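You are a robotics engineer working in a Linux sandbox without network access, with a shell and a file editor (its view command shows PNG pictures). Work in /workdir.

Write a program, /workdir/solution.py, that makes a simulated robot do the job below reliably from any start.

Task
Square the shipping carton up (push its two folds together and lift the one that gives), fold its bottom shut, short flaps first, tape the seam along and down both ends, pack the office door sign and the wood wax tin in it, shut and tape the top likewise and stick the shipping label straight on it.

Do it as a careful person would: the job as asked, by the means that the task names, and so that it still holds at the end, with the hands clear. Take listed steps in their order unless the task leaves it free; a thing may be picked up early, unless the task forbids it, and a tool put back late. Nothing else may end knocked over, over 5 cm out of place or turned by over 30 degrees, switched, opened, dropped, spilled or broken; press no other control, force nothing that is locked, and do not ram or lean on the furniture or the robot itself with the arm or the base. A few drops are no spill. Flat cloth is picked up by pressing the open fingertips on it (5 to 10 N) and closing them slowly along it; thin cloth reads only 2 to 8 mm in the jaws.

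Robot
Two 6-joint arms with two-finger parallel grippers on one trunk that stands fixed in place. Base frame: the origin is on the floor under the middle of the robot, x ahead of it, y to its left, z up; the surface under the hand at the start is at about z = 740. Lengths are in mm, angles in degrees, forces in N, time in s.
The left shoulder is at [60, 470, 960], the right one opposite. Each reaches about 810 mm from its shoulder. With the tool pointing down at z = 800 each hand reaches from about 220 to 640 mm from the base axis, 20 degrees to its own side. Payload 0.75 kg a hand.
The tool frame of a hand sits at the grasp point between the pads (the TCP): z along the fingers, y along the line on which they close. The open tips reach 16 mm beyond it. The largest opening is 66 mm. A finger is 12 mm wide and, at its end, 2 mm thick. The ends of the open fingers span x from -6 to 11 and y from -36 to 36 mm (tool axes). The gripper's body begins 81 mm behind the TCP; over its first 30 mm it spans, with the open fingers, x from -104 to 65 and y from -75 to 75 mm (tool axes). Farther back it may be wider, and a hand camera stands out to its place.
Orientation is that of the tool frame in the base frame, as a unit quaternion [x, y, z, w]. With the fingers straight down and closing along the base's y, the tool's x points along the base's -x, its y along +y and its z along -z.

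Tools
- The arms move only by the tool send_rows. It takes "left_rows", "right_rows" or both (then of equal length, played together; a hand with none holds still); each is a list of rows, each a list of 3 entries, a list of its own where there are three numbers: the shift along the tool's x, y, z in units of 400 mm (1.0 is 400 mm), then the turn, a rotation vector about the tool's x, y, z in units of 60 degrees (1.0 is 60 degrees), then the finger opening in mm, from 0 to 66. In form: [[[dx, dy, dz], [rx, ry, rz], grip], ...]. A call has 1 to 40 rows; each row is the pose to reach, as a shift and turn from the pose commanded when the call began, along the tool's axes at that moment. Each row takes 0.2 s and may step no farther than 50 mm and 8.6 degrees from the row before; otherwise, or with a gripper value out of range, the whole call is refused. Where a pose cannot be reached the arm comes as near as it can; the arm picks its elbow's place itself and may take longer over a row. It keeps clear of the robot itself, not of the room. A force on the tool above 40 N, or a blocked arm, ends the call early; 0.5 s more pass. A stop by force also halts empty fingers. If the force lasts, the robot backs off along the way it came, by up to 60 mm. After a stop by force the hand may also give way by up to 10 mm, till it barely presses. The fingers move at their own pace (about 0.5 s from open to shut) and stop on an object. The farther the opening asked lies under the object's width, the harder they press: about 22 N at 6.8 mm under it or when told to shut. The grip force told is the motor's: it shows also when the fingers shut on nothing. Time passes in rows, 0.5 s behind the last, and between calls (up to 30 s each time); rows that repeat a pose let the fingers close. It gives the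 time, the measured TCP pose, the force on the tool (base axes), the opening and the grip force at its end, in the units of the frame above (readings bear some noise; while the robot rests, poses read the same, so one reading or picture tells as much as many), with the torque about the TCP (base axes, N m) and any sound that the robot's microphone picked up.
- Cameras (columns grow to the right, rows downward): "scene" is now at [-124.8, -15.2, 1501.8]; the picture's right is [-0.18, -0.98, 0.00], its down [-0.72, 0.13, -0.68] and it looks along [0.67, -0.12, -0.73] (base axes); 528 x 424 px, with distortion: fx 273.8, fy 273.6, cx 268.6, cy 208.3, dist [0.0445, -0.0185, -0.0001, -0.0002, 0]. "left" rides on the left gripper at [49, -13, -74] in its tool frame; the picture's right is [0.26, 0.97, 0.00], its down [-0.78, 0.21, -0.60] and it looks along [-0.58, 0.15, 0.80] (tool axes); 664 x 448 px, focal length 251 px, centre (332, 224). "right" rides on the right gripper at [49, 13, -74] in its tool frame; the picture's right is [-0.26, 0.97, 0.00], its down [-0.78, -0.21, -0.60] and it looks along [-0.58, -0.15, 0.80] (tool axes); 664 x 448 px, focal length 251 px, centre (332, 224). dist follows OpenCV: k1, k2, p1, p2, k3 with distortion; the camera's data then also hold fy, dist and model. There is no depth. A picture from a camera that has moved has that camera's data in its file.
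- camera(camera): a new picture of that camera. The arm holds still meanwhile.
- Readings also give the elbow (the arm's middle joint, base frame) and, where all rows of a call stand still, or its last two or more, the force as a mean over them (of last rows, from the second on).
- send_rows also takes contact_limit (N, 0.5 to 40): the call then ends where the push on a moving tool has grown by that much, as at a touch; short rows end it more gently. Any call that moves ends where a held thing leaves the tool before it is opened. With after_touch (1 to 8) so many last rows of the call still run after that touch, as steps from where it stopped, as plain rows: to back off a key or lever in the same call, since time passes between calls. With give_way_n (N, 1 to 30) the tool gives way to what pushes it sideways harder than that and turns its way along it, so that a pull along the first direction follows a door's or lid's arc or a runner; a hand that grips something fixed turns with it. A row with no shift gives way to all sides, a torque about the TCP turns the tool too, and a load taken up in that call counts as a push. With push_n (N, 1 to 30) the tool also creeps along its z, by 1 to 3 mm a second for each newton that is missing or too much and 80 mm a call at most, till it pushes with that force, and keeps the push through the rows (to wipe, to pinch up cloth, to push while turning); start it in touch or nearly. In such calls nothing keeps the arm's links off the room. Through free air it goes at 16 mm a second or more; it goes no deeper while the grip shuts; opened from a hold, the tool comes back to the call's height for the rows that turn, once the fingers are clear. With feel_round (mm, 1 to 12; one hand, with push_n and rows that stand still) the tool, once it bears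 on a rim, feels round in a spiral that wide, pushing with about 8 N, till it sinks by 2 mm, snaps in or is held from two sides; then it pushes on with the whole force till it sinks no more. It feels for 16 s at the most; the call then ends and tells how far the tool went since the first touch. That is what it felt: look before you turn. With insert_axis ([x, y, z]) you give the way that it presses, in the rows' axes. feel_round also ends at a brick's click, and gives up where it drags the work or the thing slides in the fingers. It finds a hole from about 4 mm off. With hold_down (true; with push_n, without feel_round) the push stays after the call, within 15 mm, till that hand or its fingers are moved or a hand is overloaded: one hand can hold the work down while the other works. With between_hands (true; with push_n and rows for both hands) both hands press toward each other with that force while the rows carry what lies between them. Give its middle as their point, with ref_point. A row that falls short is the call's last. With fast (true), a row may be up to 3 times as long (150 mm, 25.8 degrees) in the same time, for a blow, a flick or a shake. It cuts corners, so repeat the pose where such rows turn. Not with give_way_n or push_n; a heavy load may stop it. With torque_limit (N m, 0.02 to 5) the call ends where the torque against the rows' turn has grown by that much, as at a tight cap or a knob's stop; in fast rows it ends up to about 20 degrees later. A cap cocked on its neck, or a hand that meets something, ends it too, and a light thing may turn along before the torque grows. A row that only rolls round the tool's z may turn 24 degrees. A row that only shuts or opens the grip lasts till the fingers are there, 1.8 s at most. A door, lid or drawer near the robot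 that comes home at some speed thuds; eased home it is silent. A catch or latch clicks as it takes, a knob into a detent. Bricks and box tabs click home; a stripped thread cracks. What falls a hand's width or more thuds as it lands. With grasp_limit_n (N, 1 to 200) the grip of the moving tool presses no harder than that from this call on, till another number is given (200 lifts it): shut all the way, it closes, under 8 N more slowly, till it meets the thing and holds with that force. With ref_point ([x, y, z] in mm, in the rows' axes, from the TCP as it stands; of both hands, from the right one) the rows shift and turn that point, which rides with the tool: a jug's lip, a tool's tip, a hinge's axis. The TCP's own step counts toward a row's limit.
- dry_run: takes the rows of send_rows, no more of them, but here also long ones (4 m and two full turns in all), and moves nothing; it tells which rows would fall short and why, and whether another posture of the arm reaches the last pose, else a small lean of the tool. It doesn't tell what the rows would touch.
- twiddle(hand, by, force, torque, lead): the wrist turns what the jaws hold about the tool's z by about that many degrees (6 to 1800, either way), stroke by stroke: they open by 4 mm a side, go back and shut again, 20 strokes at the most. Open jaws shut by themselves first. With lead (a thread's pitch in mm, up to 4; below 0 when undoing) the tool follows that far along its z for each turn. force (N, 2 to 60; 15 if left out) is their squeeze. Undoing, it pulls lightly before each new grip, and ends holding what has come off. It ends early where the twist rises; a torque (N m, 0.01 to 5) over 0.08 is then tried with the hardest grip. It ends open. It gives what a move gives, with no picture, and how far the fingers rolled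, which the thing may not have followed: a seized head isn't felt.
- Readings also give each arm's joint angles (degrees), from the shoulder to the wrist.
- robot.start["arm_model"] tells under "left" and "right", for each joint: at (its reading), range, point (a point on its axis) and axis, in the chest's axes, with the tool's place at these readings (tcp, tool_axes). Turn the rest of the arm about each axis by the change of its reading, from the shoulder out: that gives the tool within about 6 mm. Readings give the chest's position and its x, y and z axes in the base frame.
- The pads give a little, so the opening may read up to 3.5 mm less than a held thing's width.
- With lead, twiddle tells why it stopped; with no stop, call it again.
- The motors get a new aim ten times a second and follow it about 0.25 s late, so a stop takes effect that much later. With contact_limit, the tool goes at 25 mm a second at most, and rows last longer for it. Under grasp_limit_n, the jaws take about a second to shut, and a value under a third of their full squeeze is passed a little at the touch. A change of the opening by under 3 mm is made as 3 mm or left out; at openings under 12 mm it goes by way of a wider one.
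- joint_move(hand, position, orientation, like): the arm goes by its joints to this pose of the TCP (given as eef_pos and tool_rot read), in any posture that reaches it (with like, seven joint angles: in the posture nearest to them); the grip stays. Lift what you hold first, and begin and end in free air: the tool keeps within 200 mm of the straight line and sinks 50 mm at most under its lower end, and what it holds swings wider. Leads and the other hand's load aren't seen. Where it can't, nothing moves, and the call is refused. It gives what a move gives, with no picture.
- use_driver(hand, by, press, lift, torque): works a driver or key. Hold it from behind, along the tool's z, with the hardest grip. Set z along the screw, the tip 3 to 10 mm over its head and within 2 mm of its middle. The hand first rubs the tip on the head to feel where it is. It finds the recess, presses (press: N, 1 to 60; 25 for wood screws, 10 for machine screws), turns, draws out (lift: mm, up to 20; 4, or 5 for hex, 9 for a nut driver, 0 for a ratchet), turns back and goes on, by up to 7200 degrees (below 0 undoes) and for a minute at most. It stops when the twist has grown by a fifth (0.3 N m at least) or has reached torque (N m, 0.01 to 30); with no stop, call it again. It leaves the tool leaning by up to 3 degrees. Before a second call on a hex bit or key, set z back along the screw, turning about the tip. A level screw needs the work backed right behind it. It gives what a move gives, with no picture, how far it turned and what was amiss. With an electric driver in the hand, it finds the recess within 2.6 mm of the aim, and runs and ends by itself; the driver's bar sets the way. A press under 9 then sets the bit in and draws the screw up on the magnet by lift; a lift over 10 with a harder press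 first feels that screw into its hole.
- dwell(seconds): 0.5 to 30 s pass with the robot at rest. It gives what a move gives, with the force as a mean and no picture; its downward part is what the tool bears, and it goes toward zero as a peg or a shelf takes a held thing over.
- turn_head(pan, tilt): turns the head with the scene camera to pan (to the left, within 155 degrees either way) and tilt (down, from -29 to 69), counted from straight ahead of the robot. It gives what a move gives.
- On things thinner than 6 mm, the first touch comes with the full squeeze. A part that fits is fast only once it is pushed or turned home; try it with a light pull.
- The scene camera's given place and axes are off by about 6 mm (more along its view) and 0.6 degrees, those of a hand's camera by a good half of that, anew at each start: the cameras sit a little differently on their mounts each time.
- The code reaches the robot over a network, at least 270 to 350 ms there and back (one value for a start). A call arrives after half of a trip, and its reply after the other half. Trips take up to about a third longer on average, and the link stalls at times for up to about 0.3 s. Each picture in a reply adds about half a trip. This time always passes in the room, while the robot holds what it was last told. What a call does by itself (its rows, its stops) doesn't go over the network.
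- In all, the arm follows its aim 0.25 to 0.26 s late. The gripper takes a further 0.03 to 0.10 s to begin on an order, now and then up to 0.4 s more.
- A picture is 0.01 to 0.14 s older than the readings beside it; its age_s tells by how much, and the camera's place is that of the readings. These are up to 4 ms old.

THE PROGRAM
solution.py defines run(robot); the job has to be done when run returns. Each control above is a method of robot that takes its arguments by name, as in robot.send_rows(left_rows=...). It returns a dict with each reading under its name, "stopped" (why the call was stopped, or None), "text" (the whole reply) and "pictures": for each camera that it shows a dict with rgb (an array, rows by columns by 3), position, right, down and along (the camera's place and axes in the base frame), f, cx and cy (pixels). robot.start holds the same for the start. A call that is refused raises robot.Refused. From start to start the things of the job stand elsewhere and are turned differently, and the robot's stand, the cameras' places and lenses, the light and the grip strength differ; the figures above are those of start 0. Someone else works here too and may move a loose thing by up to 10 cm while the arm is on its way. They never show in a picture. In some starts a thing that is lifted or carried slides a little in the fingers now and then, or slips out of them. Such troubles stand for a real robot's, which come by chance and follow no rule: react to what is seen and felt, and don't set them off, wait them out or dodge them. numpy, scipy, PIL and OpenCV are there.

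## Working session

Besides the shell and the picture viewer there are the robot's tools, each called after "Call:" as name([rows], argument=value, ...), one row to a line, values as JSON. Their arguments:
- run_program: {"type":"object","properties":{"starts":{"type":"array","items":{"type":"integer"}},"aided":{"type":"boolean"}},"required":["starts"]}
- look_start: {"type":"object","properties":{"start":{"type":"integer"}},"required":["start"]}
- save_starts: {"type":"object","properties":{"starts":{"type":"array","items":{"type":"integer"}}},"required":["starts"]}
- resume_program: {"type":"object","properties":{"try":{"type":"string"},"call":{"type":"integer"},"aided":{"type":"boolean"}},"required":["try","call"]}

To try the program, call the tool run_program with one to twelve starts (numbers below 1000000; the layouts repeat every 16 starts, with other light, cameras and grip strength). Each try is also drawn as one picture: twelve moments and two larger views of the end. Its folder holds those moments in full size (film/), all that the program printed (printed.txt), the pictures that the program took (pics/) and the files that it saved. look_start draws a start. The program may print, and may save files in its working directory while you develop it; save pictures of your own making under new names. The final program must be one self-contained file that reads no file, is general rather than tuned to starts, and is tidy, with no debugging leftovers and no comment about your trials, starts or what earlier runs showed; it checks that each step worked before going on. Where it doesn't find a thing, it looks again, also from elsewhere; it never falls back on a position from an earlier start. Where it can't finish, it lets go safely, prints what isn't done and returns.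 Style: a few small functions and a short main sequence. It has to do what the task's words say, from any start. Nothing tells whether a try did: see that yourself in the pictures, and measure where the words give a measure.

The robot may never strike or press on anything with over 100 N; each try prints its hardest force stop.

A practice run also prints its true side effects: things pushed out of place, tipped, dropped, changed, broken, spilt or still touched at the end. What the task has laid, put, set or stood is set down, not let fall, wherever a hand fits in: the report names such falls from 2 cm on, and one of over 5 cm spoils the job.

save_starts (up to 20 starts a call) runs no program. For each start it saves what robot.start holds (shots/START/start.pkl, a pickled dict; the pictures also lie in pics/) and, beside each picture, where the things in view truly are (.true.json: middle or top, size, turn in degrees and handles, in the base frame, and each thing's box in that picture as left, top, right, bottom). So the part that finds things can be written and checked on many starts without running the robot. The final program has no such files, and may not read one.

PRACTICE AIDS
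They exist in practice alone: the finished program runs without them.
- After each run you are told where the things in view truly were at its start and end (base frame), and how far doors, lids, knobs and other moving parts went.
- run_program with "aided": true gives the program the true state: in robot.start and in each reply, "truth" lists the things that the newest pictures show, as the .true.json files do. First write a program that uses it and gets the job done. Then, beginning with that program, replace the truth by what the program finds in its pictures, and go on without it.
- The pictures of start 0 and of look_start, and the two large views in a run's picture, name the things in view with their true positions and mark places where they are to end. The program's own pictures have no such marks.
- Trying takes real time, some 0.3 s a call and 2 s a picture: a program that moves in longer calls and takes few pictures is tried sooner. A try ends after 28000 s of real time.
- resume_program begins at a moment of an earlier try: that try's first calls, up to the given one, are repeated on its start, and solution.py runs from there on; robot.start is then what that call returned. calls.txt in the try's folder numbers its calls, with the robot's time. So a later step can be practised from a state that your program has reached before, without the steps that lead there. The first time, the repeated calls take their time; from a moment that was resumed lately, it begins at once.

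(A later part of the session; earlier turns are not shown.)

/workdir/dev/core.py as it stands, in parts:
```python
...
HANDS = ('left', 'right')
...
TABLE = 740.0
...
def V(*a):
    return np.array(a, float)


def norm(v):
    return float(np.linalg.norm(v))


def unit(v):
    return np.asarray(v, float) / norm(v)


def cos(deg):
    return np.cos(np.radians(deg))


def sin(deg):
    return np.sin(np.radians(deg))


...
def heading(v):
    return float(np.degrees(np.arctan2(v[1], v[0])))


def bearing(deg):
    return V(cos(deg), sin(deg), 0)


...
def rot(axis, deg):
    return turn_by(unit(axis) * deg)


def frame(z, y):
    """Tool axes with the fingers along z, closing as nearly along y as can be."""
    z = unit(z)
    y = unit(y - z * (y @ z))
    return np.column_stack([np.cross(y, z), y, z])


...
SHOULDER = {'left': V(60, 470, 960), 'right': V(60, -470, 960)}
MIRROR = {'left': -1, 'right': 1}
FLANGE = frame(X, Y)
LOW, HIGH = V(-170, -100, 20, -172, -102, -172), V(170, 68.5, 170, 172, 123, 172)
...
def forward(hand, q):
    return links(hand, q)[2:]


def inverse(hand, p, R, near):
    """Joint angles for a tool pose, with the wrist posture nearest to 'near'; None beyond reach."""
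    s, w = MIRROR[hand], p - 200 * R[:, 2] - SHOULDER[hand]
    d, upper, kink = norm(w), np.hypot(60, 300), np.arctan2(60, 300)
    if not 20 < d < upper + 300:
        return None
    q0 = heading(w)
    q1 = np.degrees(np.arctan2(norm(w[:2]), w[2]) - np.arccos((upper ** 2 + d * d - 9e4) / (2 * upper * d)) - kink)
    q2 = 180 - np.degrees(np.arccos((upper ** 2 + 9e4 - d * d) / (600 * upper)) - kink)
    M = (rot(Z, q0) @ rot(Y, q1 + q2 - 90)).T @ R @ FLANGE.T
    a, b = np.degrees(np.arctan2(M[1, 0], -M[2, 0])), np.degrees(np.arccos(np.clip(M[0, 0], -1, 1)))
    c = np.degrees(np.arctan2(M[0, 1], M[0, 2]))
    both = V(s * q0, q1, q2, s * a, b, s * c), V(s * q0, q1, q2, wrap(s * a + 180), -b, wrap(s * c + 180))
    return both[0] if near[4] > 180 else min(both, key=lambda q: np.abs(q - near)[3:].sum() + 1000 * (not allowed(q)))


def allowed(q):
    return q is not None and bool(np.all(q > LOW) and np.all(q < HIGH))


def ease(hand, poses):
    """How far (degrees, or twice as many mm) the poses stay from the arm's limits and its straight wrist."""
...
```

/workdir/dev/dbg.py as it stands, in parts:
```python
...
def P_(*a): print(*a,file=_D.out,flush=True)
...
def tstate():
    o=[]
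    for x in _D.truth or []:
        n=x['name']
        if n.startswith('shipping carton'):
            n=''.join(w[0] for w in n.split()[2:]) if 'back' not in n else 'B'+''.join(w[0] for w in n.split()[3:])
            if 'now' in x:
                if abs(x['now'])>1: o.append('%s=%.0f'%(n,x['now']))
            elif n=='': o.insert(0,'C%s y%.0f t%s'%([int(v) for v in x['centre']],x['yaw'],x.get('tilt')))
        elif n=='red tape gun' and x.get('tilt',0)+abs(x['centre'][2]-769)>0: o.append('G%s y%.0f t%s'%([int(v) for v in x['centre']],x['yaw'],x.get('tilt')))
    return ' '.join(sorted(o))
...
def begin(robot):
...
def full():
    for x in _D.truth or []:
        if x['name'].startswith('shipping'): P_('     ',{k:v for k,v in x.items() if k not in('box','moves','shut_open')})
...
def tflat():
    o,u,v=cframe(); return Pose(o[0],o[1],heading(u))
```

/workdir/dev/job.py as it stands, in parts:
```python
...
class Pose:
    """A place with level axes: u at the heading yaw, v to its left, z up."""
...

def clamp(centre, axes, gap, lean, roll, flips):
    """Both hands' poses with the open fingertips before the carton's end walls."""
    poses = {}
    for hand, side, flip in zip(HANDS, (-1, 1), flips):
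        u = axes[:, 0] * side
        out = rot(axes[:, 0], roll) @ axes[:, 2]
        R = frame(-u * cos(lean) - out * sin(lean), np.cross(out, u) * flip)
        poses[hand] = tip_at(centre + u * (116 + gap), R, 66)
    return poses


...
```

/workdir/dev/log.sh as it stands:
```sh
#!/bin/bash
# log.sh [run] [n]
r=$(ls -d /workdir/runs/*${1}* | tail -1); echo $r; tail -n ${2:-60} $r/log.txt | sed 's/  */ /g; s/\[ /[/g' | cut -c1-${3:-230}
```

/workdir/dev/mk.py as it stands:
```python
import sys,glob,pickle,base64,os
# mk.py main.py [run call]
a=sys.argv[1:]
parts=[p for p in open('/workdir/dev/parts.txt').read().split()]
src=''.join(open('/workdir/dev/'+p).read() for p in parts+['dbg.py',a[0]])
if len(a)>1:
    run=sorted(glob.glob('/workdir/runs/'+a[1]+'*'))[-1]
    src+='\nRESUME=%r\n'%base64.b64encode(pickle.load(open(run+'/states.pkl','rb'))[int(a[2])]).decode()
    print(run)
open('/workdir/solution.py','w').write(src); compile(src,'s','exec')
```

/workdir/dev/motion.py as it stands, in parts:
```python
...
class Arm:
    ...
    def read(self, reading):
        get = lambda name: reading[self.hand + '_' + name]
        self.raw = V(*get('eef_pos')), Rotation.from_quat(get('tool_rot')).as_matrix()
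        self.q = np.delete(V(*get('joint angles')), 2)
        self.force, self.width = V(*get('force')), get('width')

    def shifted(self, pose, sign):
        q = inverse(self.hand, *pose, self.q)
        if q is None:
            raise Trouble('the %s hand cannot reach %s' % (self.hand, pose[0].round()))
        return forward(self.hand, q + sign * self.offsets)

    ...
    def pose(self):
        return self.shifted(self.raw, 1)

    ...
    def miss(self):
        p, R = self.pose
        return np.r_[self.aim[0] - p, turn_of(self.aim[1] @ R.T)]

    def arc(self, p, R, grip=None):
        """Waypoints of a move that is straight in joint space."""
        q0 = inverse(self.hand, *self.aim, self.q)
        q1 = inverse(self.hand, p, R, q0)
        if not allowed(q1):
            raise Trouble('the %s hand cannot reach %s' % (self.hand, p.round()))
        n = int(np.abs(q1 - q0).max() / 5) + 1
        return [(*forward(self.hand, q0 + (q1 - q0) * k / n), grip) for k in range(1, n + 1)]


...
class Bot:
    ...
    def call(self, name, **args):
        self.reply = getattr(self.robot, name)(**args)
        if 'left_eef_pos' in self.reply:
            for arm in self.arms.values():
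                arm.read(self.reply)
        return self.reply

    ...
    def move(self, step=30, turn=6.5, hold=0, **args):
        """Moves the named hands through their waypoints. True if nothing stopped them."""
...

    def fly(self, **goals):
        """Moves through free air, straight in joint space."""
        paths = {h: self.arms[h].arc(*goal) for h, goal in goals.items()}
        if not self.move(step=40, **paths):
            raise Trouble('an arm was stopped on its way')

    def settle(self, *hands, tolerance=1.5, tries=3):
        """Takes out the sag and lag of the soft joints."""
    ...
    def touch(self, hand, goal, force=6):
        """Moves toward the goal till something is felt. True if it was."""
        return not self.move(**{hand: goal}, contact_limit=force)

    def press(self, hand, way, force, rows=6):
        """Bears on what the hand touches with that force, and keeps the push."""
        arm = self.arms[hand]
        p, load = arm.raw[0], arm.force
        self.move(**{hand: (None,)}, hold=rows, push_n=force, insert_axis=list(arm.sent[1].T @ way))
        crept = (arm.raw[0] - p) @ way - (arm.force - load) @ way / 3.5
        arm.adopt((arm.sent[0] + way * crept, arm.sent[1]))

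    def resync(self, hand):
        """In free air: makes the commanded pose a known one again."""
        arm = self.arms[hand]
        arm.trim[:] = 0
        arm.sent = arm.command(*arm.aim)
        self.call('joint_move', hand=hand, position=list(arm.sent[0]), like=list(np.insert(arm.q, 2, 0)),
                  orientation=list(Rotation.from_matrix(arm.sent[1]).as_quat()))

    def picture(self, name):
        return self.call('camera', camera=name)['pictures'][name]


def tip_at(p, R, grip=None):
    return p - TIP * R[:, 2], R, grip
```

Call:
resume_program(try="022_start9", call=71, aided=true)

```text
start 9: the program ran to its end; ended at 171 s after 22 calls; force stops 0; side effects: order box is still touched; order box right is still touched; picture: runs/024_start9/film.png
truly, at the start (base frame, mm): shipping carton middle [415.0, -100.0, 742.0], turned -73.0 degrees; office door sign middle [335.0, 72.0, 752.0], turned 10.0 degrees; shipping carton inside top [373.0, -113.0, 818.0], turned -73.0 degrees; wood wax tin middle [390.0, 204.0, 753.0], turned 66.0 degrees; shipping label middle [545.0, 128.0, 815.0], turned -69.0 degrees; shipping carton left bottom flap middle [324.0, -92.0, 748.0], turned to 0.0 degrees (shut 90.0, open 0.0); shipping carton front bottom flap middle [330.0, -126.0, 742.0], turned to 0.0 degrees (shut 90.0, open 0.0); shipping carton left wall middle [405.0, -67.0, 748.0], turned to 2.0 degrees (shut 90.0, open 0.0); shipping carton back bottom flap middle [374.0, -270.0, 751.0], turned to 0.0 degrees (shut 90.0, open 0.0); shipping carton back wall middle [459.0, -244.0, 751.0], turned to 178.0 degrees (shut 90.0, open 0.0); shipping carton left top flap middle [486.0, -42.0, 748.0], turned to 0.0 degrees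 (shut 90.0, open 0.0); shipping carton front top flap middle [500.0, -74.0, 742.0], turned to 0.0 degrees (shut 90.0, open 0.0); shipping carton back top flap middle [544.0, -218.0, 751.0], turned to 0.0 degrees (shut 90.0, open 0.0); label feeder middle [569.0, 138.0, 777.0], turned -69.0 degrees; red tape gun middle [476.0, -457.0, 769.0], turned 11.0 degrees
truly, at the end (base frame, mm): shipping carton middle [365.0, -99.0, 810.0], turned -105.0 degrees; office door sign middle [333.0, 308.0, 752.0], turned 0.0 degrees; shipping carton inside top [313.0, -135.0, 872.0], turned -105.0 degrees; wood wax tin middle [440.0, 142.0, 753.0], turned 62.0 degrees; shipping label middle [545.0, 128.0, 815.0], turned -69.0 degrees; shipping carton left wall middle [390.0, -14.0, 953.0], turned to 127.4 degrees (shut 90.0, open 0.0); shipping carton left bottom flap middle [307.0, 5.0, 955.0], turned to 0.0 degrees (shut 90.0, open 0.0); shipping carton right wall middle [345.0, -187.0, 819.0], turned to 127.4 degrees (shut 90.0, open 0.0); shipping carton right top flap middle [427.0, -206.0, 817.0], turned to -0.0 degrees (shut 90.0, open 0.0); shipping carton back wall middle [369.0, -102.0, 962.0], turned to 52.6 degrees (shut 90.0, open 0.0); shipping carton right bottom flap middle [262.0, -168.0, 822.0], turned to 0.1 degrees (shut 90.0, open 0.0); shipping carton left top flap middle [470.0, -40.0, 950.0], turned to 10.4 degrees (shut 90.0, open 0.0); shipping carton back bottom flap middle [283.0, -82.0, 965.0], turned to 0.0 degrees (shut 90.0, open 0.0); shipping carton back top flap middle [455.0, -124.0, 963.0], turned to -5.7 degrees (shut 90.0, open 0.0); shipping carton front bottom flap middle [278.0, -79.0, 813.0], turned to 0.5 degrees (shut 90.0, open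 0.0); label feeder middle [569.0, 138.0, 777.0], turned -69.0 degrees
truly, parts that move: shipping carton left bottom flap turns from 90 (shut) to 0 (open) degrees: 0 at the start, 0 to 0 on the way, 0 at the end; shipping carton front bottom flap turns from 90 (shut) to 0 (open) degrees: 0 at the start, 0 to 0.5 on the way, 0.5 at the end; shipping carton left wall turns from 90 (shut) to 0 (open) degrees: 2 at the start, 2 to 129.4 on the way, 127.4 at the end; shipping carton back bottom flap turns from 90 (shut) to 0 (open) degrees: 0 at the start, 0 to 0 on the way, 0 at the end; shipping carton back wall turns from 90 (shut) to 0 (open) degrees: 178 at the start, 50.7 to 178 on the way, 52.6 at the end; shipping carton left top flap turns from 90 (shut) to 0 (open) degrees: 0 at the start, 0 to 10.4 on the way, 10.4 at the end; shipping carton front top flap turns from 90 (shut) to 0 (open) degrees: 0 at the start, 0 to 0.6 on the way, 0.6 at the end; shipping carton back top flap turns from 90 (shut) to 0 (open) degrees: 0 at the start, -5.7 to 0 on the way, -5.7 at the end
```

```bash
cd /workdir; dev/log.sh 024 75 230 | grep -v "^ *{" | grep -v pic ; python3 dev/show.py - - 3 .6
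```

```text
/workdir/runs/024_start9
#72 150s L[350 76 953] e[-5 1 0][1 0 0] F[1 0 2] w65.7 R[342 -271 948] e[-1 1 -5][0 1 0] F[2 0 -1] w66.1 Btf=-6 Bw=100 C[356, -86, 742] y-92 t0 ltf=10 lw=80 rw=80
#73 152s L[347 61 819] e[-7 5 -4][1 1 0] F[-1 3 1] w65.7 R[340 -257 820] e[-4 -4 -3][-1 1 0] F[-1 -1 2] w66.1 Btf=-6 Bw=100 C[356, -86, 742] y-92 t0 ltf=10 lw=80 rw=80
#74 152s L[353 53 824] e[-2 -3 0][0 0 0] F[-2 2 0] w65.7 R[343 -253 820] e[0 0 -3][0 1 0] F[-2 -1 -1] w66.1 Btf=-6 Bw=100 C[356, -86, 742] y-92 t0 ltf=10 lw=80 rw=80
#75 154s L[353 52 823] e[-2 -3 -1][0 0 -1] F[-2 1 3] w65.7 R[343 -252 822] e[0 0 -2][0 1 0] F[0 -1 -2] w66.1 Btf=-6 Bw=100 C[356, -86, 742] y-92 t0 ltf=10 lw=80 rw=80
#76 155s L[356 53 825] e[2 -2 2][-1 0 0] F[0 0 2] w65.7 R[345 -252 824] e[1 0 0][0 0 0] F[0 0 -2] w66.1 Btf=-6 Bw=100 C[356, -86, 742] y-92 t0 ltf=10 lw=80 rw=80
#80 158s L[357 42 823] e[3 4 0][0 0 1] F[-1 3 2] w65.7 R[343 -236 825] e[-1 0 1][0 0 0] F[-1 -1 -2] w66.1 Btf=-6 Bw=99 C[356, -86, 742] y-92 t0 ltf=10 lw=81 rw=81
#81 159s L[359 38 822] e[5 6 -1][0 0 1] F[-2 3 1] w65.4 R[346 -231 826] e[2 -1 2][0 0 0] F[-1 -3 0] w66.1 Btf=-6 Bw=97 C[362, -86, 742] y-88 t0 ltf=10 lw=83 rw=83
#82 160s L[363 37 820] e[10 11 -3][0 0 2] F[-2 7 2] w65.4 R[348 -229 825] e[3 -5 2][0 0 -1] F[-2 -6 1] w66.1 Btf=-6 Bw=92 C[357, -94, 742] y-92 t0 ltf=10 lw=88 rw=88
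#83 162s L[367 37 816] e[13 16 -7][1 1 2] F[-1 11 2] w65.4 R[351 -229 824] e[6 -11 1][0 0 -2] F[-2 -10 1] w66.1 Btf=-6 Bw=90 C[353, -96, 742] y-94 t0 ltf=10 lw=90 rw=90
#84 163s L[371 37 813] e[18 22 -11][2 1 3] F[-2 15 1] w65.4 R[353 -228 823] e[8 -16 0][-1 0 -3] F[-2 -14 2] w65.7 Btf=-6 Bw=86 C[352, -99, 742] y-96 t0 ltf=10 lw=94 rw=94
#85 164s L[362 15 821] e[9 9 -2][0 0 1] F[0 4 0] w65.7 R[347 -206 827] e[2 -2 3][0 -1 0] F[-2 -3 2] w66.1 Btf=-6 Bw=52 C[366, -104, 789] y-106 t26 ltf=10 lw=128 rw=128
#89 168s L[362 13 842] e[10 6 -11][1 0 2] F[3 0 -4] w65.7 R[349 -203 854] e[4 0 1][0 -1 0] F[1 -1 -3] w66.1 Btf=-6 Bw=51 C[363, -106, 793] y-104 t28 ltf=10 lw=129 rw=129
#90 169s L[360 11 892] e[7 5 -12][1 0 1] F[2 -1 -2] w65.7 R[347 -204 902] e[2 0 -2][-1 -1 0] F[1 -1 -2] w66.1 Btf=-6 Bw=52 C[365, -99, 810] y-105 t37 ltf=10 lw=128 rw=128
/workdir/runs/024_start9 9
```

View /tmp/m.png

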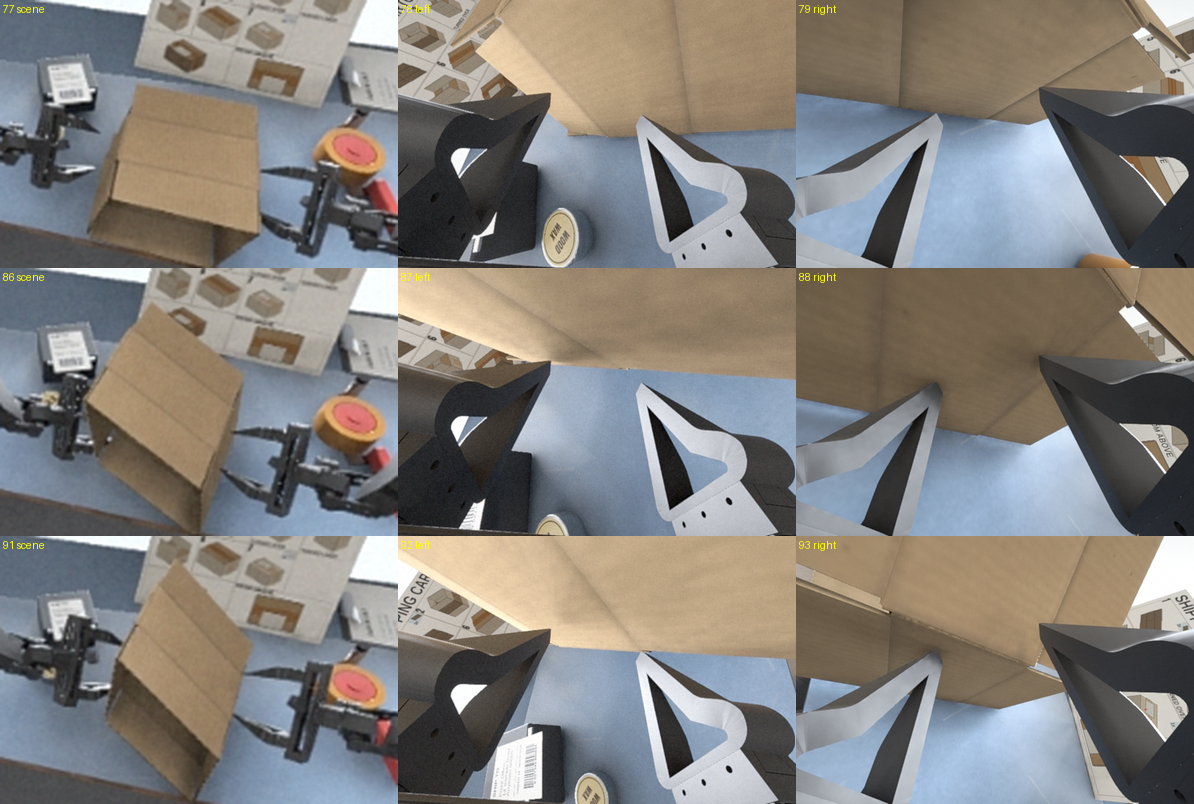

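```bash
cd /workdir; cat > dev/m2.py <<'E'
def run(robot):
    b=begin(robot); b.picture('scene'); R_=b.right
    for uu,vv,F,grip,d in ((130,0,8,66,V(-50,0,0)),(130,0,16,66,V(50,0,0)),(130,0,4,66,V(0,40,0)),(130,0,8,0,V(-40,0,0))):
        f=tflat(); R=frame(-Z,-f.u); P_('---',uu,F,grip,d,f.o,f.yaw)
        b.fly(right=tip_at(f(uu,vv,50),R,grip)); b.touch('right',tip_at(f(uu,vv,-8),R))
        b.press('right',-Z,F); p0=R_.pose[0]
        b.move(right=(R_.aim[0]+d,),step=8,hold=3,push_n=F); g=tflat(); P_('hand',R_.pose[0]-p0,'carton',g(uu,vv)-f(uu,vv),g.yaw-f.yaw, b.reply.get('right_mean force'))
        b.move(right=(R_.aim[0]+Z*60,)); b.resync('right')
E
python3 dev/mk.py m2.py 022 37
```

```text
/workdir/runs/022_start9
```

Call:
resume_program(try="022_start9", call=37, aided=true)

```text
start 9: the program ran to its end; ended at 103 s after 25 calls; force stops 0; side effects: none; picture: runs/025_start9/film.png
truly, at the start (base frame, mm): shipping carton middle [415.0, -100.0, 742.0], turned -73.0 degrees; office door sign middle [335.0, 72.0, 752.0], turned 10.0 degrees; shipping carton inside top [373.0, -113.0, 818.0], turned -73.0 degrees; wood wax tin middle [390.0, 204.0, 753.0], turned 66.0 degrees; shipping label middle [545.0, 128.0, 815.0], turned -69.0 degrees; shipping carton left bottom flap middle [324.0, -92.0, 748.0], turned to 0.0 degrees (shut 90.0, open 0.0); shipping carton front bottom flap middle [330.0, -126.0, 742.0], turned to 0.0 degrees (shut 90.0, open 0.0); shipping carton left wall middle [405.0, -67.0, 748.0], turned to 2.0 degrees (shut 90.0, open 0.0); shipping carton back bottom flap middle [374.0, -270.0, 751.0], turned to 0.0 degrees (shut 90.0, open 0.0); shipping carton back wall middle [459.0, -244.0, 751.0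], turned to 178.0 degrees (shut 90.0, open 0.0); shipping carton left top flap middle [486.0, -42.0, 748.0], turned to 0.0 degrees (shut 90.0, open 0.0); shipping carton front top flap middle [500.0, -74.0, 742.0], turned to 0.0 degrees (shut 90.0, open 0.0); shipping carton back top flap middle [544.0, -218.0, 751.0], turned to 0.0 degrees (shut 90.0, open 0.0); label feeder middle [569.0, 138.0, 777.0], turned -69.0 degrees; red tape gun middle [476.0, -457.0, 769.0], turned 11.0 degrees
truly, at the end (base frame, mm): shipping carton middle [402.0, -66.0, 742.0], turned -76.0 degrees; office door sign middle [333.0, 308.0, 752.0], turned 0.0 degrees; shipping carton inside top [359.0, -77.0, 818.0], turned -76.0 degrees; wood wax tin middle [428.0, 119.0, 753.0], turned 65.0 degrees; shipping label middle [545.0, 128.0, 815.0], turned -69.0 degrees; shipping carton back wall middle [438.0, -211.0, 751.0], turned to 178.0 degrees (shut 90.0, open 0.0); shipping carton back bottom flap middle [352.0, -233.0, 751.0], turned to 0.0 degrees (shut 90.0, open 0.0); shipping carton back top flap middle [524.0, -190.0, 751.0], turned to 0.0 degrees (shut 90.0, open 0.0); shipping carton front bottom flap middle [316.0, -87.0, 742.0], turned to 0.1 degrees (shut 90.0, open 0.0); shipping carton left wall middle [393.0, -32.0, 748.0], turned to 2.0 degrees (shut 90.0, open 0.0); shipping carton front top flap middle [488.0, -44.0, 742.0], turned to 0.1 degrees (shut 90.0, open 0.0); shipping carton left bottom flap middle [311.0, -52.0, 748.0], turned to 0.0 degrees (shut 90.0, open 0.0); shipping carton left top flap middle [476.0, -11.0, 748.0], turned to 0.0 degrees (shut 90.0, open 0.0); red tape gun middle [476.0, -457.0, 769.0], turned 11.0 degrees; leaflet middle [781.0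, -224.0, 873.0], turned -97.0 degrees; label feeder middle [569.0, 138.0, 777.0], turned -69.0 degrees
truly, parts that move: shipping carton left bottom flap turns from 90 (shut) to 0 (open) degrees: 0 at the start, 0 to 0 on the way, 0 at the end; shipping carton front bottom flap turns from 90 (shut) to 0 (open) degrees: 0 at the start, 0 to 0.1 on the way, 0.1 at the end; shipping carton left wall turns from 90 (shut) to 0 (open) degrees: 2 at the start, 2 to 2 on the way, 2 at the end; shipping carton back bottom flap turns from 90 (shut) to 0 (open) degrees: 0 at the start, 0 to 0 on the way, 0 at the end; shipping carton back wall turns from 90 (shut) to 0 (open) degrees: 178 at the start, 178 to 178 on the way, 178 at the end; shipping carton left top flap turns from 90 (shut) to 0 (open) degrees: 0 at the start, 0 to 0 on the way, 0 at the end; shipping carton front top flap turns from 90 (shut) to 0 (open) degrees: 0 at the start, 0 to 0.1 on the way, 0.1 at the end; shipping carton back top flap turns from 90 (shut) to 0 (open) degrees: 0 at the start, 0 to 0 on the way, 0 at the end
```

```bash
cd /workdir; dev/log.sh 025 75 130 | grep -v "^ *{" | grep -v pic 
```

```text
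/workdir/runs/025_start9
--- 130 8 66 [-50. 0. 0.] [416. -99.8 740. ] -73.0
#39 60s R[452 -225 809] e[-2 -1 3][0 0 0] F[-3 -2 1] w66.1 Bw=178 C[415, -100, 742] y-73 t0 lw=2
#40 63s R[458 -222 768] e[4 2 0][1 0 -1] F[0 1 4] w66.1 STOP row 2 (right hand): the force on the tool changed by as much as Bw=17
#41 65s R[460 -220 768] e[6 4 0][1 -1 -1] F[-3 -3 12] w66.1 Bw=178 C[418, -99, 744] y-73 t1 lw=2
#42 68s R[424 -221 768] e[20 3 2][2 -3 -1] F[6 1 10] w66.1 Bw=178 C[384, -99, 744] y-74 t1 lw=2
hand [-36.1 -0.6 -0. ] carton [-33. -1.4 0. ] -1.0 [6.66, 1.27, 9.13]
#43 69s R[407 -225 809] e[2 -1 -17][0 0 -1] F[1 0 -2] w66.1 Bw=178 C[375, -101, 742] y-74 t0 lw=2
--- 130 16 66 [50. 0. 0.] [375.3 -100.6 740. ] -74.0
#45 71s R[404 -227 801] e[-7 -2 -5][-1 1 0] F[-2 -1 2] w66.1 Bw=178 C[375, -101, 742] y-74 t0 lw=2
#46 74s R[409 -226 768] e[-2 0 0][0 0 0] F[0 0 3] w66.1 STOP row 2 (right hand): the force on the tool changed by as much as Bw=17
#47 76s R[410 -225 768] e[-1 1 0][0 0 0] F[-6 -5 15] w66.1 Bw=178 C[376, -100, 742] y-74 t0 lw=2
#48 79s R[455 -214 768] e[-6 12 3][1 0 1] F[-10 -3 18] w66.1 Bw=178 C[419, -88, 743] y-73 t1 lw=2
hand [44.6 10.6 -0.3] carton [47. 11.4 0. ] 1.0 [-9.24, -2.62, 17.89]
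#49 80s R[454 -226 804] e[-7 0 -20][-1 2 0] F[0 0 -2] w66.1 Bw=178 C[418, -92, 742] y-73 t0 lw=2
--- 130 4 66 [0. 40. 0.] [418. -91.8 740. ] -73.0
#51 82s R[456 -221 802] e[0 -4 -4][0 0 0] F[-1 -1 1] w66.1 Bw=178 C[418, -92, 742] y-73 t0 lw=2
#52 85s R[455 -220 768] e[-1 -4 0][0 0 0] F[0 0 4] w66.1 STOP row 2 (right hand): the force on the tool changed by as much as Bw=1
#53 87s R[457 -219 768] e[1 -3 0][0 0 0] F[-2 -1 6] w66.1 Bw=178 C[420, -91, 742] y-73 t0 lw=2
#54 90s R[460 -187 768] e[4 -11 1][0 0 0] F[-4 -4 6] w65.7 Bw=178 C[424, -64, 742] y-73 t0 lw=2
hand [3.5 31.9 -0.1] carton [7. 28. 0.] 0.0 [-3.08, -4.39, 5.19]
#55 91s R[452 -184 811] e[-4 -8 -16][-1 1 0] F[0 0 -2] w66.1 Bw=178 C[424, -64, 742] y-73 t0 lw=2
--- 130 8 0 [-40. 0. 0.] [424. -63.8 740. ] -73.0
#57 94s R[460 -188 802] e[-2 0 -4][0 1 0] F[0 1 0] w0.0 Bw=178 C[424, -64, 742] y-73 t0 lw=2
#58 96s R[459 -189 767] e[-3 -1 0][0 1 0] F[0 0 3] w0.0 STOP row 2 (right hand): the force on the tool changed by as much as Bw=17
#59 98s R[462 -188 767] e[0 0 0][0 0 0] F[-3 -3 11] w0.0 Bw=178 C[426, -63, 746] y-73 t2 lw=2
#60 101s R[436 -191 767] e[14 -3 3][1 -2 -1] F[6 0 10] w0.0 Bw=178 C[405, -65, 746] y-75 t2 lw=2
hand [-25.7 -3.5 0.2] carton [-21.9 -5.8 0. ] -2.0 [6.59, 1.09, 8.98]
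#61 102s R[418 -193 806] e[-5 -5 -19][-1 1 0] F[0 0 -3] w0.0 Bw=178 C[402, -66, 742] y-76 t0 lw=2
```

```bash
cd /workdir; cat > dev/off.py <<'E'
import sys
src=''.join(open('/workdir/dev/'+p).read() for p in open('/workdir/dev/parts.txt').read().split())
exec(src); np.set_printoptions(precision=0,suppress=True,linewidth=170); P_=print
E
cat > /tmp/t.py <<'E'
exec(open('/workdir/dev/off.py').read())
for start,goal in ((Pose(355,-99,-92,817),Pose(335,-60,-45,866)),(Pose(330,10,-90,817),Pose(335,-30,-40,866)),(Pose(400,-100,-90,817),Pose(415,-60,-50,866))):
  for h in HANDS:
    for flip in (1,-1):
        out=[]
        for lean in (20,30,40):
            for roll in (80,70,60):
                ps=[]
                for t,z,gap in [(0,950,45),(0,817,25)]+[(t,905,-8) for t in np.linspace(0,1,7)]+[(1,866,30),(1,1010,60)]:
                    c=(start.o+(goal.o-start.o)*t)*V(1,1,0)+Z*z
                    ps.append(clamp(c,rot(Z,start.yaw+(goal.yaw-start.yaw)*t)@rot(X,-90*t),gap,lean,roll,(flip,flip))[h])
                out.append(ease(h,ps))
        print(h,flip,np.array(out),inverse(h,*ps[1][:2],V(0,0,0,0,200,0)),inverse(h,*ps[-2][:2],V(0,0,0,0,200,0)))
E
python3 /tmp/t.py
```

```text
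left 1 [-50. -50. -50. -50. -50. -50.  -5. -50. -50.] [ 54.  35. 126. 178.  53. -65.] [  68.   12.  136. -179.   24.   36.]
left -1 [-50. -50. -50. -50. -50. -50.  -5. -50. -50.] [ 54.  35. 126. 178.  53. 115.] [  68.   12.  136. -179.   24. -144.]
right 1 [  3.  -1.  -6.   3.  -6.  -8.   2.  -6. -14.] [ 23.  31. 154. 152.  76. -69.] [ 24.  65.  33.  43. 119.  92.]
right -1 [-50 -50 -50 -50 -50 -50 -50 -50 -50] [ 23.  31. 154. 152.  76. 111.] [ 24.  65.  33.  43. 119. -88.]
left 1 [-50 -50 -50 -50 -50 -50 -50 -50 -50] [ 46.  31. 147. 172.  70. -66.] [  72.   10.  140. -163.   27.   27.]
left -1 [-50 -50 -50 -50 -50 -50 -50 -50 -50] [ 46.  31. 147. 172.  70. 114.] [  72.   10.  140. -163.   27. -153.]
right 1 [-10.  -2.  -8. -12.  -4.  -5. -50. -50. -50.] [ 49.  31. 145. 175.  67. -66.] None
right -1 [-50 -50 -50 -50 -50 -50 -50 -50 -50] [ 49.  31. 145. 175.  67. 114.] None
left 1 [-50. -50.  -3. -50.  -4.   5. -50. -50. -50.] [ 50.  37. 121. 175.  49. -64.] [ 50.  17. 127. 132.  26.  69.]
left -1 [-50 -50 -50 -50 -50 -50 -50 -50 -50] [ 50.  37. 121. 175.  49. 116.] [  50.   17.  127.  132.   26. -111.]
right 1 [ -3.  -9.  -7.  -2.  -5. -12. -20.  -8. -17.] [ 16.  31. 145. 141.  68. -63.] None
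right -1 [-50 -50 -50 -50 -50 -50 -50 -50 -50] [ 16.  31. 145. 141.  68. 117.] None
```

```bash
cd /workdir; python3 - <<'E'
s=open('dev/core.py').read()
a=s.index('def inverse'); 
s=s[:a]+'''def inverse(hand, p, R, bend):
    """Joint angles for a tool pose, with the wrist bent down (bend 1) or up (-1); None beyond reach."""
    s, w = MIRROR[hand], p - 200 * R[:, 2] - SHOULDER[hand]
    d, upper, kink = norm(w), np.hypot(60, 300), np.arctan2(60, 300)
    if not 20 < d < upper + 300:
        return None
    q0 = heading(w)
    q1 = np.degrees(np.arctan2(norm(w[:2]), w[2]) - np.arccos((upper ** 2 + d * d - 9e4) / (2 * upper * d)) - kink)
    q2 = 180 - np.degrees(np.arccos((upper ** 2 + 9e4 - d * d) / (600 * upper)) - kink)
    M = (rot(Z, q0) @ rot(Y, q1 + q2 - 90)).T @ R @ FLANGE.T
    a, b, c = np.degrees([np.arctan2(bend * M[1, 0], -bend * M[2, 0]), np.arccos(np.clip(M[0, 0], -1, 1)),
                          np.arctan2(bend * M[0, 1], bend * M[0, 2])])
    return V(s * q0, q1, q2, s * a, bend * b, s * c)


def ease(hand, poses, bend=1):
    """How far (degrees, or twice as many mm) a path stays from the arm's limits and from a straight wrist."""
    least, last = 99.0, None
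    for p, R, *_ in poses:
        q = inverse(hand, p, R, bend)
        spare = (602 - norm(p - 200 * R[:, 2] - SHOULDER[hand])) / 2
        if q is None:
            return min(spare, -1)
        if last is not None and np.abs(q - last).max() > 170:
            return -50
        least, last = min(least, spare, (q - LOW).min(), (HIGH - q).min(), abs(q[4]) - 8), q
    return least
'''
open('dev/core.py','w').write(s)
s=open('dev/motion.py').read()
s=s.replace("q = inverse(self.hand, *pose, self.q)","q = inverse(self.hand, *pose, self.bend)")
s=s.replace("""        self.force, self.width = V(*get('force')), get('width')
""","""        self.force, self.width, self.bend = V(*get('force')), get('width'), 1 if self.q[4] > 0 else -1
""")
s=s.replace("""        q0 = inverse(self.hand, *self.aim, self.q)
        q1 = inverse(self.hand, p, R, q0)
        if not allowed(q1):
""","""        q0, q1 = inverse(self.hand, *self.aim, self.bend), inverse(self.hand, p, R, self.bend)
        if q1 is None:
""")
a=s.index('    def resync'); b=s.index('    def picture')
s=s[:a]+'''    def swing(self, hand, p, R, bend):
        """Goes by the joints, which may bend the wrist the other way, and makes the commanded pose a known one."""
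        arm = self.arms[hand]
        q = inverse(hand, p, R, bend) - arm.offsets
        arm.aim, arm.sent, arm.trim = (p, R), forward(hand, q), np.zeros(6)
        self.call('joint_move', hand=hand, position=list(arm.sent[0]), like=list(np.insert(q, 2, 0)),
                  orientation=list(Rotation.from_matrix(arm.sent[1]).as_quat()))

    def resync(self, hand):
        self.swing(hand, *self.arms[hand].aim, self.arms[hand].bend)

'''+s[b:]
s=s.replace('''    def fly(self, **goals):
        """Moves through free air, straight in joint space."""
''','''    def fly(self, bends=None, **goals):
        """Moves through free air, straight in joint space."""
        for h, goal in goals.items():
            bend = (bends or {}).get(h, 1)
            if bend != self.arms[h].bend:
                self.swing(h, *goal[:2], bend)
''')
open('dev/motion.py','w').write(s)
E
cat > /tmp/t.py <<'E'
exec(open('/workdir/dev/off.py').read())
for start,goal in ((Pose(355,-99,-92,817),Pose(335,-60,-80,866)),(Pose(330,10,-90,817),Pose(335,-30,-80,866)),(Pose(420,-100,-80,817),Pose(415,-60,-80,866))):
  print()
  for h in HANDS:
    for flip in (1,-1):
      for bend in (1,-1):
        out=[]
        for lean in (15,25,35,45):
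            for roll in (85,70,55):
                ps=[]
                for t,z,gap in [(0,950,45),(0,817,25)]+[(t,905,-8) for t in np.linspace(0,1,7)]+[(1,866,30),(1,1010,60)]:
                    c=(start.o+(goal.o-start.o)*t)*V(1,1,0)+Z*z
                    ps.append(clamp(c,rot(Z,start.yaw+(goal.yaw-start.yaw)*t)@rot(X,-90*t),gap,lean,roll,(flip,flip))[h])
                out.append(ease(h,ps,bend))
        if max(out)>-10: print(h,flip,bend,np.array(out),inverse(h,*ps[1][:2],bend),inverse(h,*ps[-2][:2],bend))
E
python3 /tmp/t.py
```

```text
left 1 1 [ 20.  23.  25.  10.  15.  22. -50.  -5.   6. -50. -50. -50.] [  56.   32.  125. -175.   44.  -66.] [ 35.  24. 113.  73.  55.  98.]
left -1 -1 [20. 23. 25. 21. 26. 29. 11. 12. 14. -4. -2.  0.] [ 56.  32. 125.   5. -44. -66.] [  35.   24.  113. -107.  -55.   98.]
right 1 1 [21. 23. 25. 16. 17. 20. 10. 12. 16. -6. -2. 11.] [ 27.  26. 155. 159.  67. -64.] [ 18.  31. 100.  50.  82.  90.]
right -1 -1 [11. 13.  9.  6. 14.  8. -0. 12.  6. -6.  9.  3.] [ 27.  26. 155. -21. -67. -64.] [  18.   31.  100. -130.  -82.   90.]

left 1 1 [ 22.  24.  26.  15.  20.  22.  -4.   1.  11. -50. -50. -50.] [ 49.  26. 147. 178.  60. -63.] [ 32.  22. 117.  72.  57.  95.]
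left -1 -1 [11. 16. 22.  7. 17. 22.  5. 17. 20. -1.  2.  4.] [ 49.  26. 147.  -2. -60. -63.] [  32.   22.  117. -108.  -57.   95.]
right 1 1 [ 22.  25.  28.  13.  17.  24.  -6.  -2.   7. -50. -50. -50.] [  52.   27.  144. -178.   57.  -64.] [21. 32. 97. 52. 80. 93.]
right -1 -1 [12. 16. 12.  9. 18. 11.  7. 17.  9.  9. 13.  5.] [ 52.  27. 144.   2. -57. -64.] [  21.   32.   97. -128.  -80.   93.]

left 1 1 [ 13.  16.  19.  -5.  -2.   5. -50. -50. -50. -50. -50. -50.] [  58.   35.  119. -155.   41.  -76.] [ 30.  33.  96.  66.  62. 105.]
left -1 -1 [ 20.  22.  24.  21.  25.  24.  10.   9.   9.  -2.  -2. -50.] [ 58.  35. 119.  25. -41. -76.] [  30.   33.   96. -114.  -62.  105.]
right 1 1 [18. 21. 22. 21. 25. 24. 23. 29. 21. 24. 27. 16.] [ 12.  30. 132. 123.  55. -47.] [15. 43. 76. 48. 91. 97.]
right -1 -1 [14. 10.  6. 17. 10.  3. 19.  9. -0. 17.  6. -5.] [ 12.  30. 132. -57. -55. -47.] [  15.   43.   76. -132.  -91.   97.]
```

```bash
cd /workdir; python3 - <<'E'
s=open('dev/job.py').read()
a=s.index('def clamp')
s=s[:a]+'''def clamp(hand, centre, axes, gap, lean, roll):
    """A hand's pose with the open fingertips before one of the carton's end walls."""
    u = axes[:, 0] * -MIRROR[hand] * -1
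    out = rot(axes[:, 0], roll) @ axes[:, 2]
    return tip_at(centre + u * (116 + gap), frame(-u * cos(lean) - out * sin(lean), np.cross(out, u)), 66)


def tumble(bot, start, goal, way):
    """Takes the carton between both hands and turns it a quarter round its length."""
    def path(hand, lean, roll):
        def at(t, z, gap):
            centre = (start.o + (goal.o - start.o) * t) * V(1, 1, 0) + Z * z
            axes = rot(Z, start.yaw + (goal.yaw - start.yaw) * t) @ rot(X, way * 90 * t)
            return clamp(hand, centre, axes, gap, lean, -way * roll)
        return ([at(0, start.o[2] + 140, 50), at(0, start.o[2], 25), at(0, start.o[2], -4)]
                + [at(t, TABLE + 170, -4) for t in np.linspace(0, 1, 9)]
                + [at(1, goal.o[2] + 12, -4), at(1, goal.o[2], 30), at(1, goal.o[2] + 150, 70)])

    paths = {h: max((path(h, lean, roll) for lean in (25, 15, 35) for roll in (70, 60, 80)),
                    key=lambda p: min(ease(h, p), 15)) for h in HANDS}
    part = lambda a, b: {h: p[a:b] for h, p in paths.items()}
    bot.fly(**{h: p[0] for h, p in paths.items()})
    bot.move(**part(1, 2))
    bot.settle(*HANDS, tolerance=3, tries=2)
    bot.move(**part(2, 3), step=6)
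    for _ in range(3):
        slack = 17 - (bot.left.miss()[:3] - bot.right.miss()[:3]) @ start.u
        if abs(slack) < 3:
            break
        for h, p in paths.items():
            p[2:13] = [(q + unit(paths['right'][k + 2][0] - paths['left'][k + 2][0]) * 0 + axis * -MIRROR[h] * slack / 2, R, g)
                       for k, ((q, R, g), axis) in enumerate(zip(p[2:13], [start.u] + [bearing(a) for a in np.linspace(start.yaw, goal.yaw, 9)] + [goal.u]))]
        bot.move(**part(2, 3), step=6)
    held = np.mean([bot.arms[h].miss()[2] for h in HANDS])
    bot.move(**part(3, 4), step=15)
    bot.move(**part(4, 8), step=20, turn=5)
    bot.picture('scene')
    bot.move(**part(8, 13), step=20, turn=5)
    down = {h: (a.aim[0] - Z * (12 - a.miss()[2] + held),) for h, a in bot.arms.items()}
    bot.move(**down, step=4)
    bot.move(**{h: (down[h][0] + goal.u * MIRROR[h] * 40,) for h in HANDS}, step=8)
    bot.move(**part(14, 15))
'''
s=s.replace("u = axes[:, 0] * -MIRROR[hand] * -1","u = axes[:, 0] * MIRROR[hand]")
open('dev/job.py','w').write(s)
E
cat > dev/m2.py <<'E'
def run(robot):
    b=begin(robot)
    tumble(b,Pose(355.5,-99,-92,TABLE+77),Pose(345,-60,-80,TABLE+126.5),-1)
    b.picture('scene'); full()
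E
python3 dev/mk.py m2.py 022 71
```

```text
/workdir/runs/022_start9
```

Call:
resume_program(try="022_start9", call=71, aided=true)

```text
start 9: the program ran to its end; ended at 174 s after 14 calls; force stops 1, the hardest at 40 N; side effects: none; picture: runs/026_start9/film.png
truly, at the start (base frame, mm): shipping carton middle [415.0, -100.0, 742.0], turned -73.0 degrees; office door sign middle [335.0, 72.0, 752.0], turned 10.0 degrees; shipping carton inside top [373.0, -113.0, 818.0], turned -73.0 degrees; wood wax tin middle [390.0, 204.0, 753.0], turned 66.0 degrees; shipping label middle [545.0, 128.0, 815.0], turned -69.0 degrees; shipping carton left bottom flap middle [324.0, -92.0, 748.0], turned to 0.0 degrees (shut 90.0, open 0.0); shipping carton front bottom flap middle [330.0, -126.0, 742.0], turned to 0.0 degrees (shut 90.0, open 0.0); shipping carton left wall middle [405.0, -67.0, 748.0], turned to 2.0 degrees (shut 90.0, open 0.0); shipping carton back bottom flap middle [374.0, -270.0, 751.0], turned to 0.0 degrees (shut 90.0, open 0.0); shipping carton back wall middle [459.0, -244.0, 751.0], turned to 178.0 degrees (shut 90.0, open 0.0); shipping carton left top flap middle [486.0, -42.0, 748.0], turned to 0.0 degrees (shut 90.0, open 0.0); shipping carton front top flap middle [500.0, -74.0, 742.0], turned to 0.0 degrees (shut 90.0, open 0.0); shipping carton back top flap middle [544.0, -218.0, 751.0], turned to 0.0 degrees (shut 90.0, open 0.0); label feeder middle [569.0, 138.0, 777.0], turned -69.0 degrees; red tape gun middle [476.0, -457.0, 769.0], turned 11.0 degrees
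truly, at the end (base frame, mm): shipping carton middle [329.0, -7.0, 742.0], turned -82.0 degrees; office door sign middle [333.0, 308.0, 752.0], turned 0.0 degrees; shipping carton inside top [284.0, -14.0, 819.0], turned -82.0 degrees; wood wax tin middle [440.0, 142.0, 753.0], turned 62.0 degrees; shipping label middle [545.0, 128.0, 815.0], turned -69.0 degrees; shipping carton back wall middle [340.0, -90.0, 871.0], turned to 123.8 degrees (shut 90.0, open 0.0); shipping carton left wall middle [319.0, 62.0, 808.0], turned to 56.2 degrees (shut 90.0, open 0.0); shipping carton back top flap middle [428.0, -78.0, 872.0], turned to -0.4 degrees (shut 90.0, open 0.0); shipping carton right wall middle [350.0, -159.0, 805.0], turned to 56.2 degrees (shut 90.0, open 0.0); shipping carton left top flap middle [403.0, 70.0, 806.0], turned to 6.2 degrees (shut 90.0, open 0.0); shipping carton back bottom flap middle [252.0, -102.0, 870.0], turned to 0.1 degrees (shut 90.0, open 0.0); shipping carton left bottom flap middle [235.0, 50.0, 807.0], turned to 0.0 degrees (shut 90.0, open 0.0); shipping carton right bottom flap middle [266.0, -171.0, 805.0], turned to 0.1 degrees (shut 90.0, open 0.0); shipping carton front top flap middle [417.0, 5.0, 742.0], turned to -1.3 degrees (shut 90.0, open 0.0); shipping carton front bottom flap middle [241.0, -20.0, 742.0], turned to 1.0 degrees (shut 90.0, open 0.0); red tape gun middle [476.0, -457.0, 769.0], turned 11.0 degrees
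truly, parts that move: shipping carton left bottom flap turns from 90 (shut) to 0 (open) degrees: 0 at the start, 0 to 0 on the way, 0 at the end; shipping carton front bottom flap turns from 90 (shut) to 0 (open) degrees: 0 at the start, 0 to 1 on the way, 1 at the end; shipping carton left wall turns from 90 (shut) to 0 (open) degrees: 2 at the start, 2 to 89.7 on the way, 56.2 at the end; shipping carton back bottom flap turns from 90 (shut) to 0 (open) degrees: 0 at the start, 0 to 0.1 on the way, 0.1 at the end; shipping carton back wall turns from 90 (shut) to 0 (open) degrees: 178 at the start, 90.3 to 178 on the way, 123.8 at the end; shipping carton left top flap turns from 90 (shut) to 0 (open) degrees: 0 at the start, 0 to 10.4 on the way, 6.2 at the end; shipping carton front top flap turns from 90 (shut) to 0 (open) degrees: 0 at the start, -2.5 to 0.6 on the way, -1.3 at the end; shipping carton back top flap turns from 90 (shut) to 0 (open) degrees: 0 at the start, -5.7 to 4.4 on the way, -0.4 at the end
```

```bash
cd /workdir; dev/log.sh 026 75 210 | grep -v pic | sed "s/'shipping carton//" ; python3 dev/show.py - - 3 .6
```

```text
/workdir/runs/026_start9
#72 150s L[352 83 960] e[-4 1 -1][0 0 -1] F[1 0 2] w65.7 R[342 -277 957] e[-1 2 -2][0 1 0] F[1 0 1] w66.1 Btf=-6 Bw=100 C[356, -86, 742] y-92 t0 ltf=10 lw=80 rw=80
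#73 152s L[347 60 816] e[-8 4 -4][1 1 0] F[-1 2 1] w65.7 R[341 -257 816] e[-2 -3 -3][0 1 0] F[-1 0 2] w66.1 Btf=-6 Bw=100 C[356, -86, 742] y-92 t0 ltf=10 lw=80 rw=80
#74 153s L[352 53 820] e[-3 -3 -1][0 0 -1] F[-2 1 1] w65.7 R[343 -255 815] e[-1 -1 -5][0 1 0] F[-2 -1 -2] w66.1 Btf=-6 Bw=100 C[356, -86, 742] y-92 t0 ltf=10 lw=80 rw=80
#75 154s L[355 55 820] e[0 -1 -1][0 0 -1] F[-2 1 2] w65.7 R[343 -254 818] e[0 0 -2][0 0 0] F[-1 -1 -2] w66.1 Btf=-6 Bw=100 C[356, -86, 742] y-92 t0 ltf=10 lw=80 rw=80
#76 156s L[364 36 820] e[10 9 0][0 0 1] F[-2 9 6] w65.0 R[348 -229 820] e[3 -4 1][0 0 -1] F[-3 -6 0] w66.1 Btf=-6 Bw=90 C[361, -96, 742] y-93 t0 ltf=10 lw=90 rw=90
#77 157s L[366 35 820] e[12 10 0][0 0 1] F[-4 11 6] w65.0 R[350 -230 820] e[6 -7 1][0 0 -1] F[-3 -9 1] w65.7 Btf=-6 Bw=90 C[363, -97, 742] y-93 t0 ltf=10 lw=90 rw=90
#78 159s L[369 35 897] e[15 9 -16][2 0 2] F[2 6 -5] w65.7 R[355 -228 911] e[10 -5 -1][-1 0 -2] F[1 -7 -4] w66.1 Btf=-6 Bw=94 C[366, -96, 825] y-92 t3 ltf=10 lw=86 rw=86
#79 162s L[340 48 903] e[0 3 -14][1 0 0] F[0 2 -2] w65.4 R[355 -203 917] e[-1 1 1][-1 -1 0] F[-2 -2 0] w66.1 Btf=-5 Bw=112 C[343, -54, 767] y-82 t13 ftf=-1 ltf=10 lw=68 rw=68
#81 166s L[327 61 885] e[0 -2 1][0 -1 0] F[0 0 2] w65.7 R[375 -178 909] e[6 4 24][2 -2 0] F[-4 -5 21] w64.2 Btf=4 Bw=105 C[335, -38, 742] y-85 t0 ltf=10 lw=75 rw=75
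#82 168s L[328 62 877] e[11 1 3][0 -1 0] F[0 1 -1] w65.7 R[378 -174 908] e[3 4 8][0 -1 0] F[-2 -2 3] w65.4 STOP row 7 (right hand): the force on the tool passed its limit at 40 Btf=4 Bw=104 C[335, -38, 742] y-8
#83 171s L[330 101 872] e[11 -2 0][0 0 0] F[3 -1 -2] w65.7 R[382 -216 862] e[6 6 13][0 -2 0] F[1 0 2] w65.7 Bw=134 C[329, -9, 756] y-82 t7 ftf=-2 ltf=6 lw=46 rw=46
#84 173s L[321 139 1019] e[7 1 -4][0 0 0] F[0 0 -1] w65.7 R[384 -252 1024] e[1 5 1][0 0 0] F[0 1 -3] w65.7 Bw=124 C[329, -7, 742] y-82 t1 ftf=-1 ltf=6 lw=56 rw=56
 {'name': ', 'centre': [329.0, -7.0, 742.0], 'size': [220.0, 101.0, 4.0], 'yaw': -82.0, 'tilt': 1, 'foot_top_z': [740.0, 744.0]}
 {'name':  inside', 'top': [284.0, -14.0, 819.0], 'size': [208.0, 138.0], 'yaw': -82.0}
 {'name': 'shipping label', 'centre': [545.0, 128.0, 815.0], 'size': [76.0, 114.0, 0.0], 'yaw': -69.0, 'tilt': 0, 'foot_top_z': [814.0, 816.0]}
 {'name':  back wall', 'centre': [340.0, -90.0, 871.0], 'axis': [-0.99, -0.14, -0.01], 'pivot': [355.0, -199.0, 869.0], 'now': 123.8}
 {'name':  left wall', 'centre': [319.0, 62.0, 808.0], 'axis': [-0.99, -0.14, -0.01], 'pivot': [324.0, 19.0, 869.0], 'now': 56.2}
 {'name':  back top flap', 'centre': [428.0, -78.0, 872.0], 'handles': [[457.0, -74.0, 872.0]], 'axis': [-0.14, 0.99, 0.0], 'pivot': [390.0, -83.0, 871.0], 'now': -0.4}
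 {'name':  right wall', 'centre': [350.0, -159.0, 805.0], 'axis': [-0.99, -0.14, -0.01], 'pivot': [344.0, -116.0, 744.0], 'now': 56.2}
 {'name':  left top flap', 'centre': [403.0, 70.0, 806.0], 'handles': [[433.0, 71.0, 805.0]], 'axis': [-0.07, 0.55, -0.83], 'pivot': [365.0, 68.0, 808.0], 'now': 6.2}
 {'name':  back bottom flap', 'centre': [252.0, -102.0, 870.0], 'handles': [[227.0, -142.0, 869.0]], 'axis': [0.14, -0.99, 0.0], 'pivot': [289.0, -97.0, 870.0], 'now': 0.1}
 {'name':  left bottom flap', 'centre': [235.0, 50.0, 807.0], 'handles': [[207.0, 33.0, 826.0]], 'axis': [0.07, -0.55, 0.83], 'pivot': [273.0, 55.0, 807.0], 'now': 0.0}
 {'name':  right bottom flap', 'centre': [266.0, -171.0, 805.0], 'handles': [[235.0, -162.0, 784.0]], 'axis': [-0.07, 0.55, -0.83], 'pivot': [304.0, -166.0, 805.0], 'now': 0.1}
 {'name':  front top flap', 'centre': [417.0, 5.0, 742.0], 'handles': [[447.0, 9.0, 742.0]], 'axis': [0.14, -0.99, 0.0], 'pivot': [379.0, 0.0, 743.0], 'now': -1.3}
 {'name':  front bottom flap', 'centre': [241.0, -20.0, 742.0], 'handles': [[207.0, 12.0, 742.0]], 'axis': [-0.14, 0.99, 0.0], 'pivot': [279.0, -14.0, 742.0], 'now': 1.0}
/workdir/runs/026_start9 2
```

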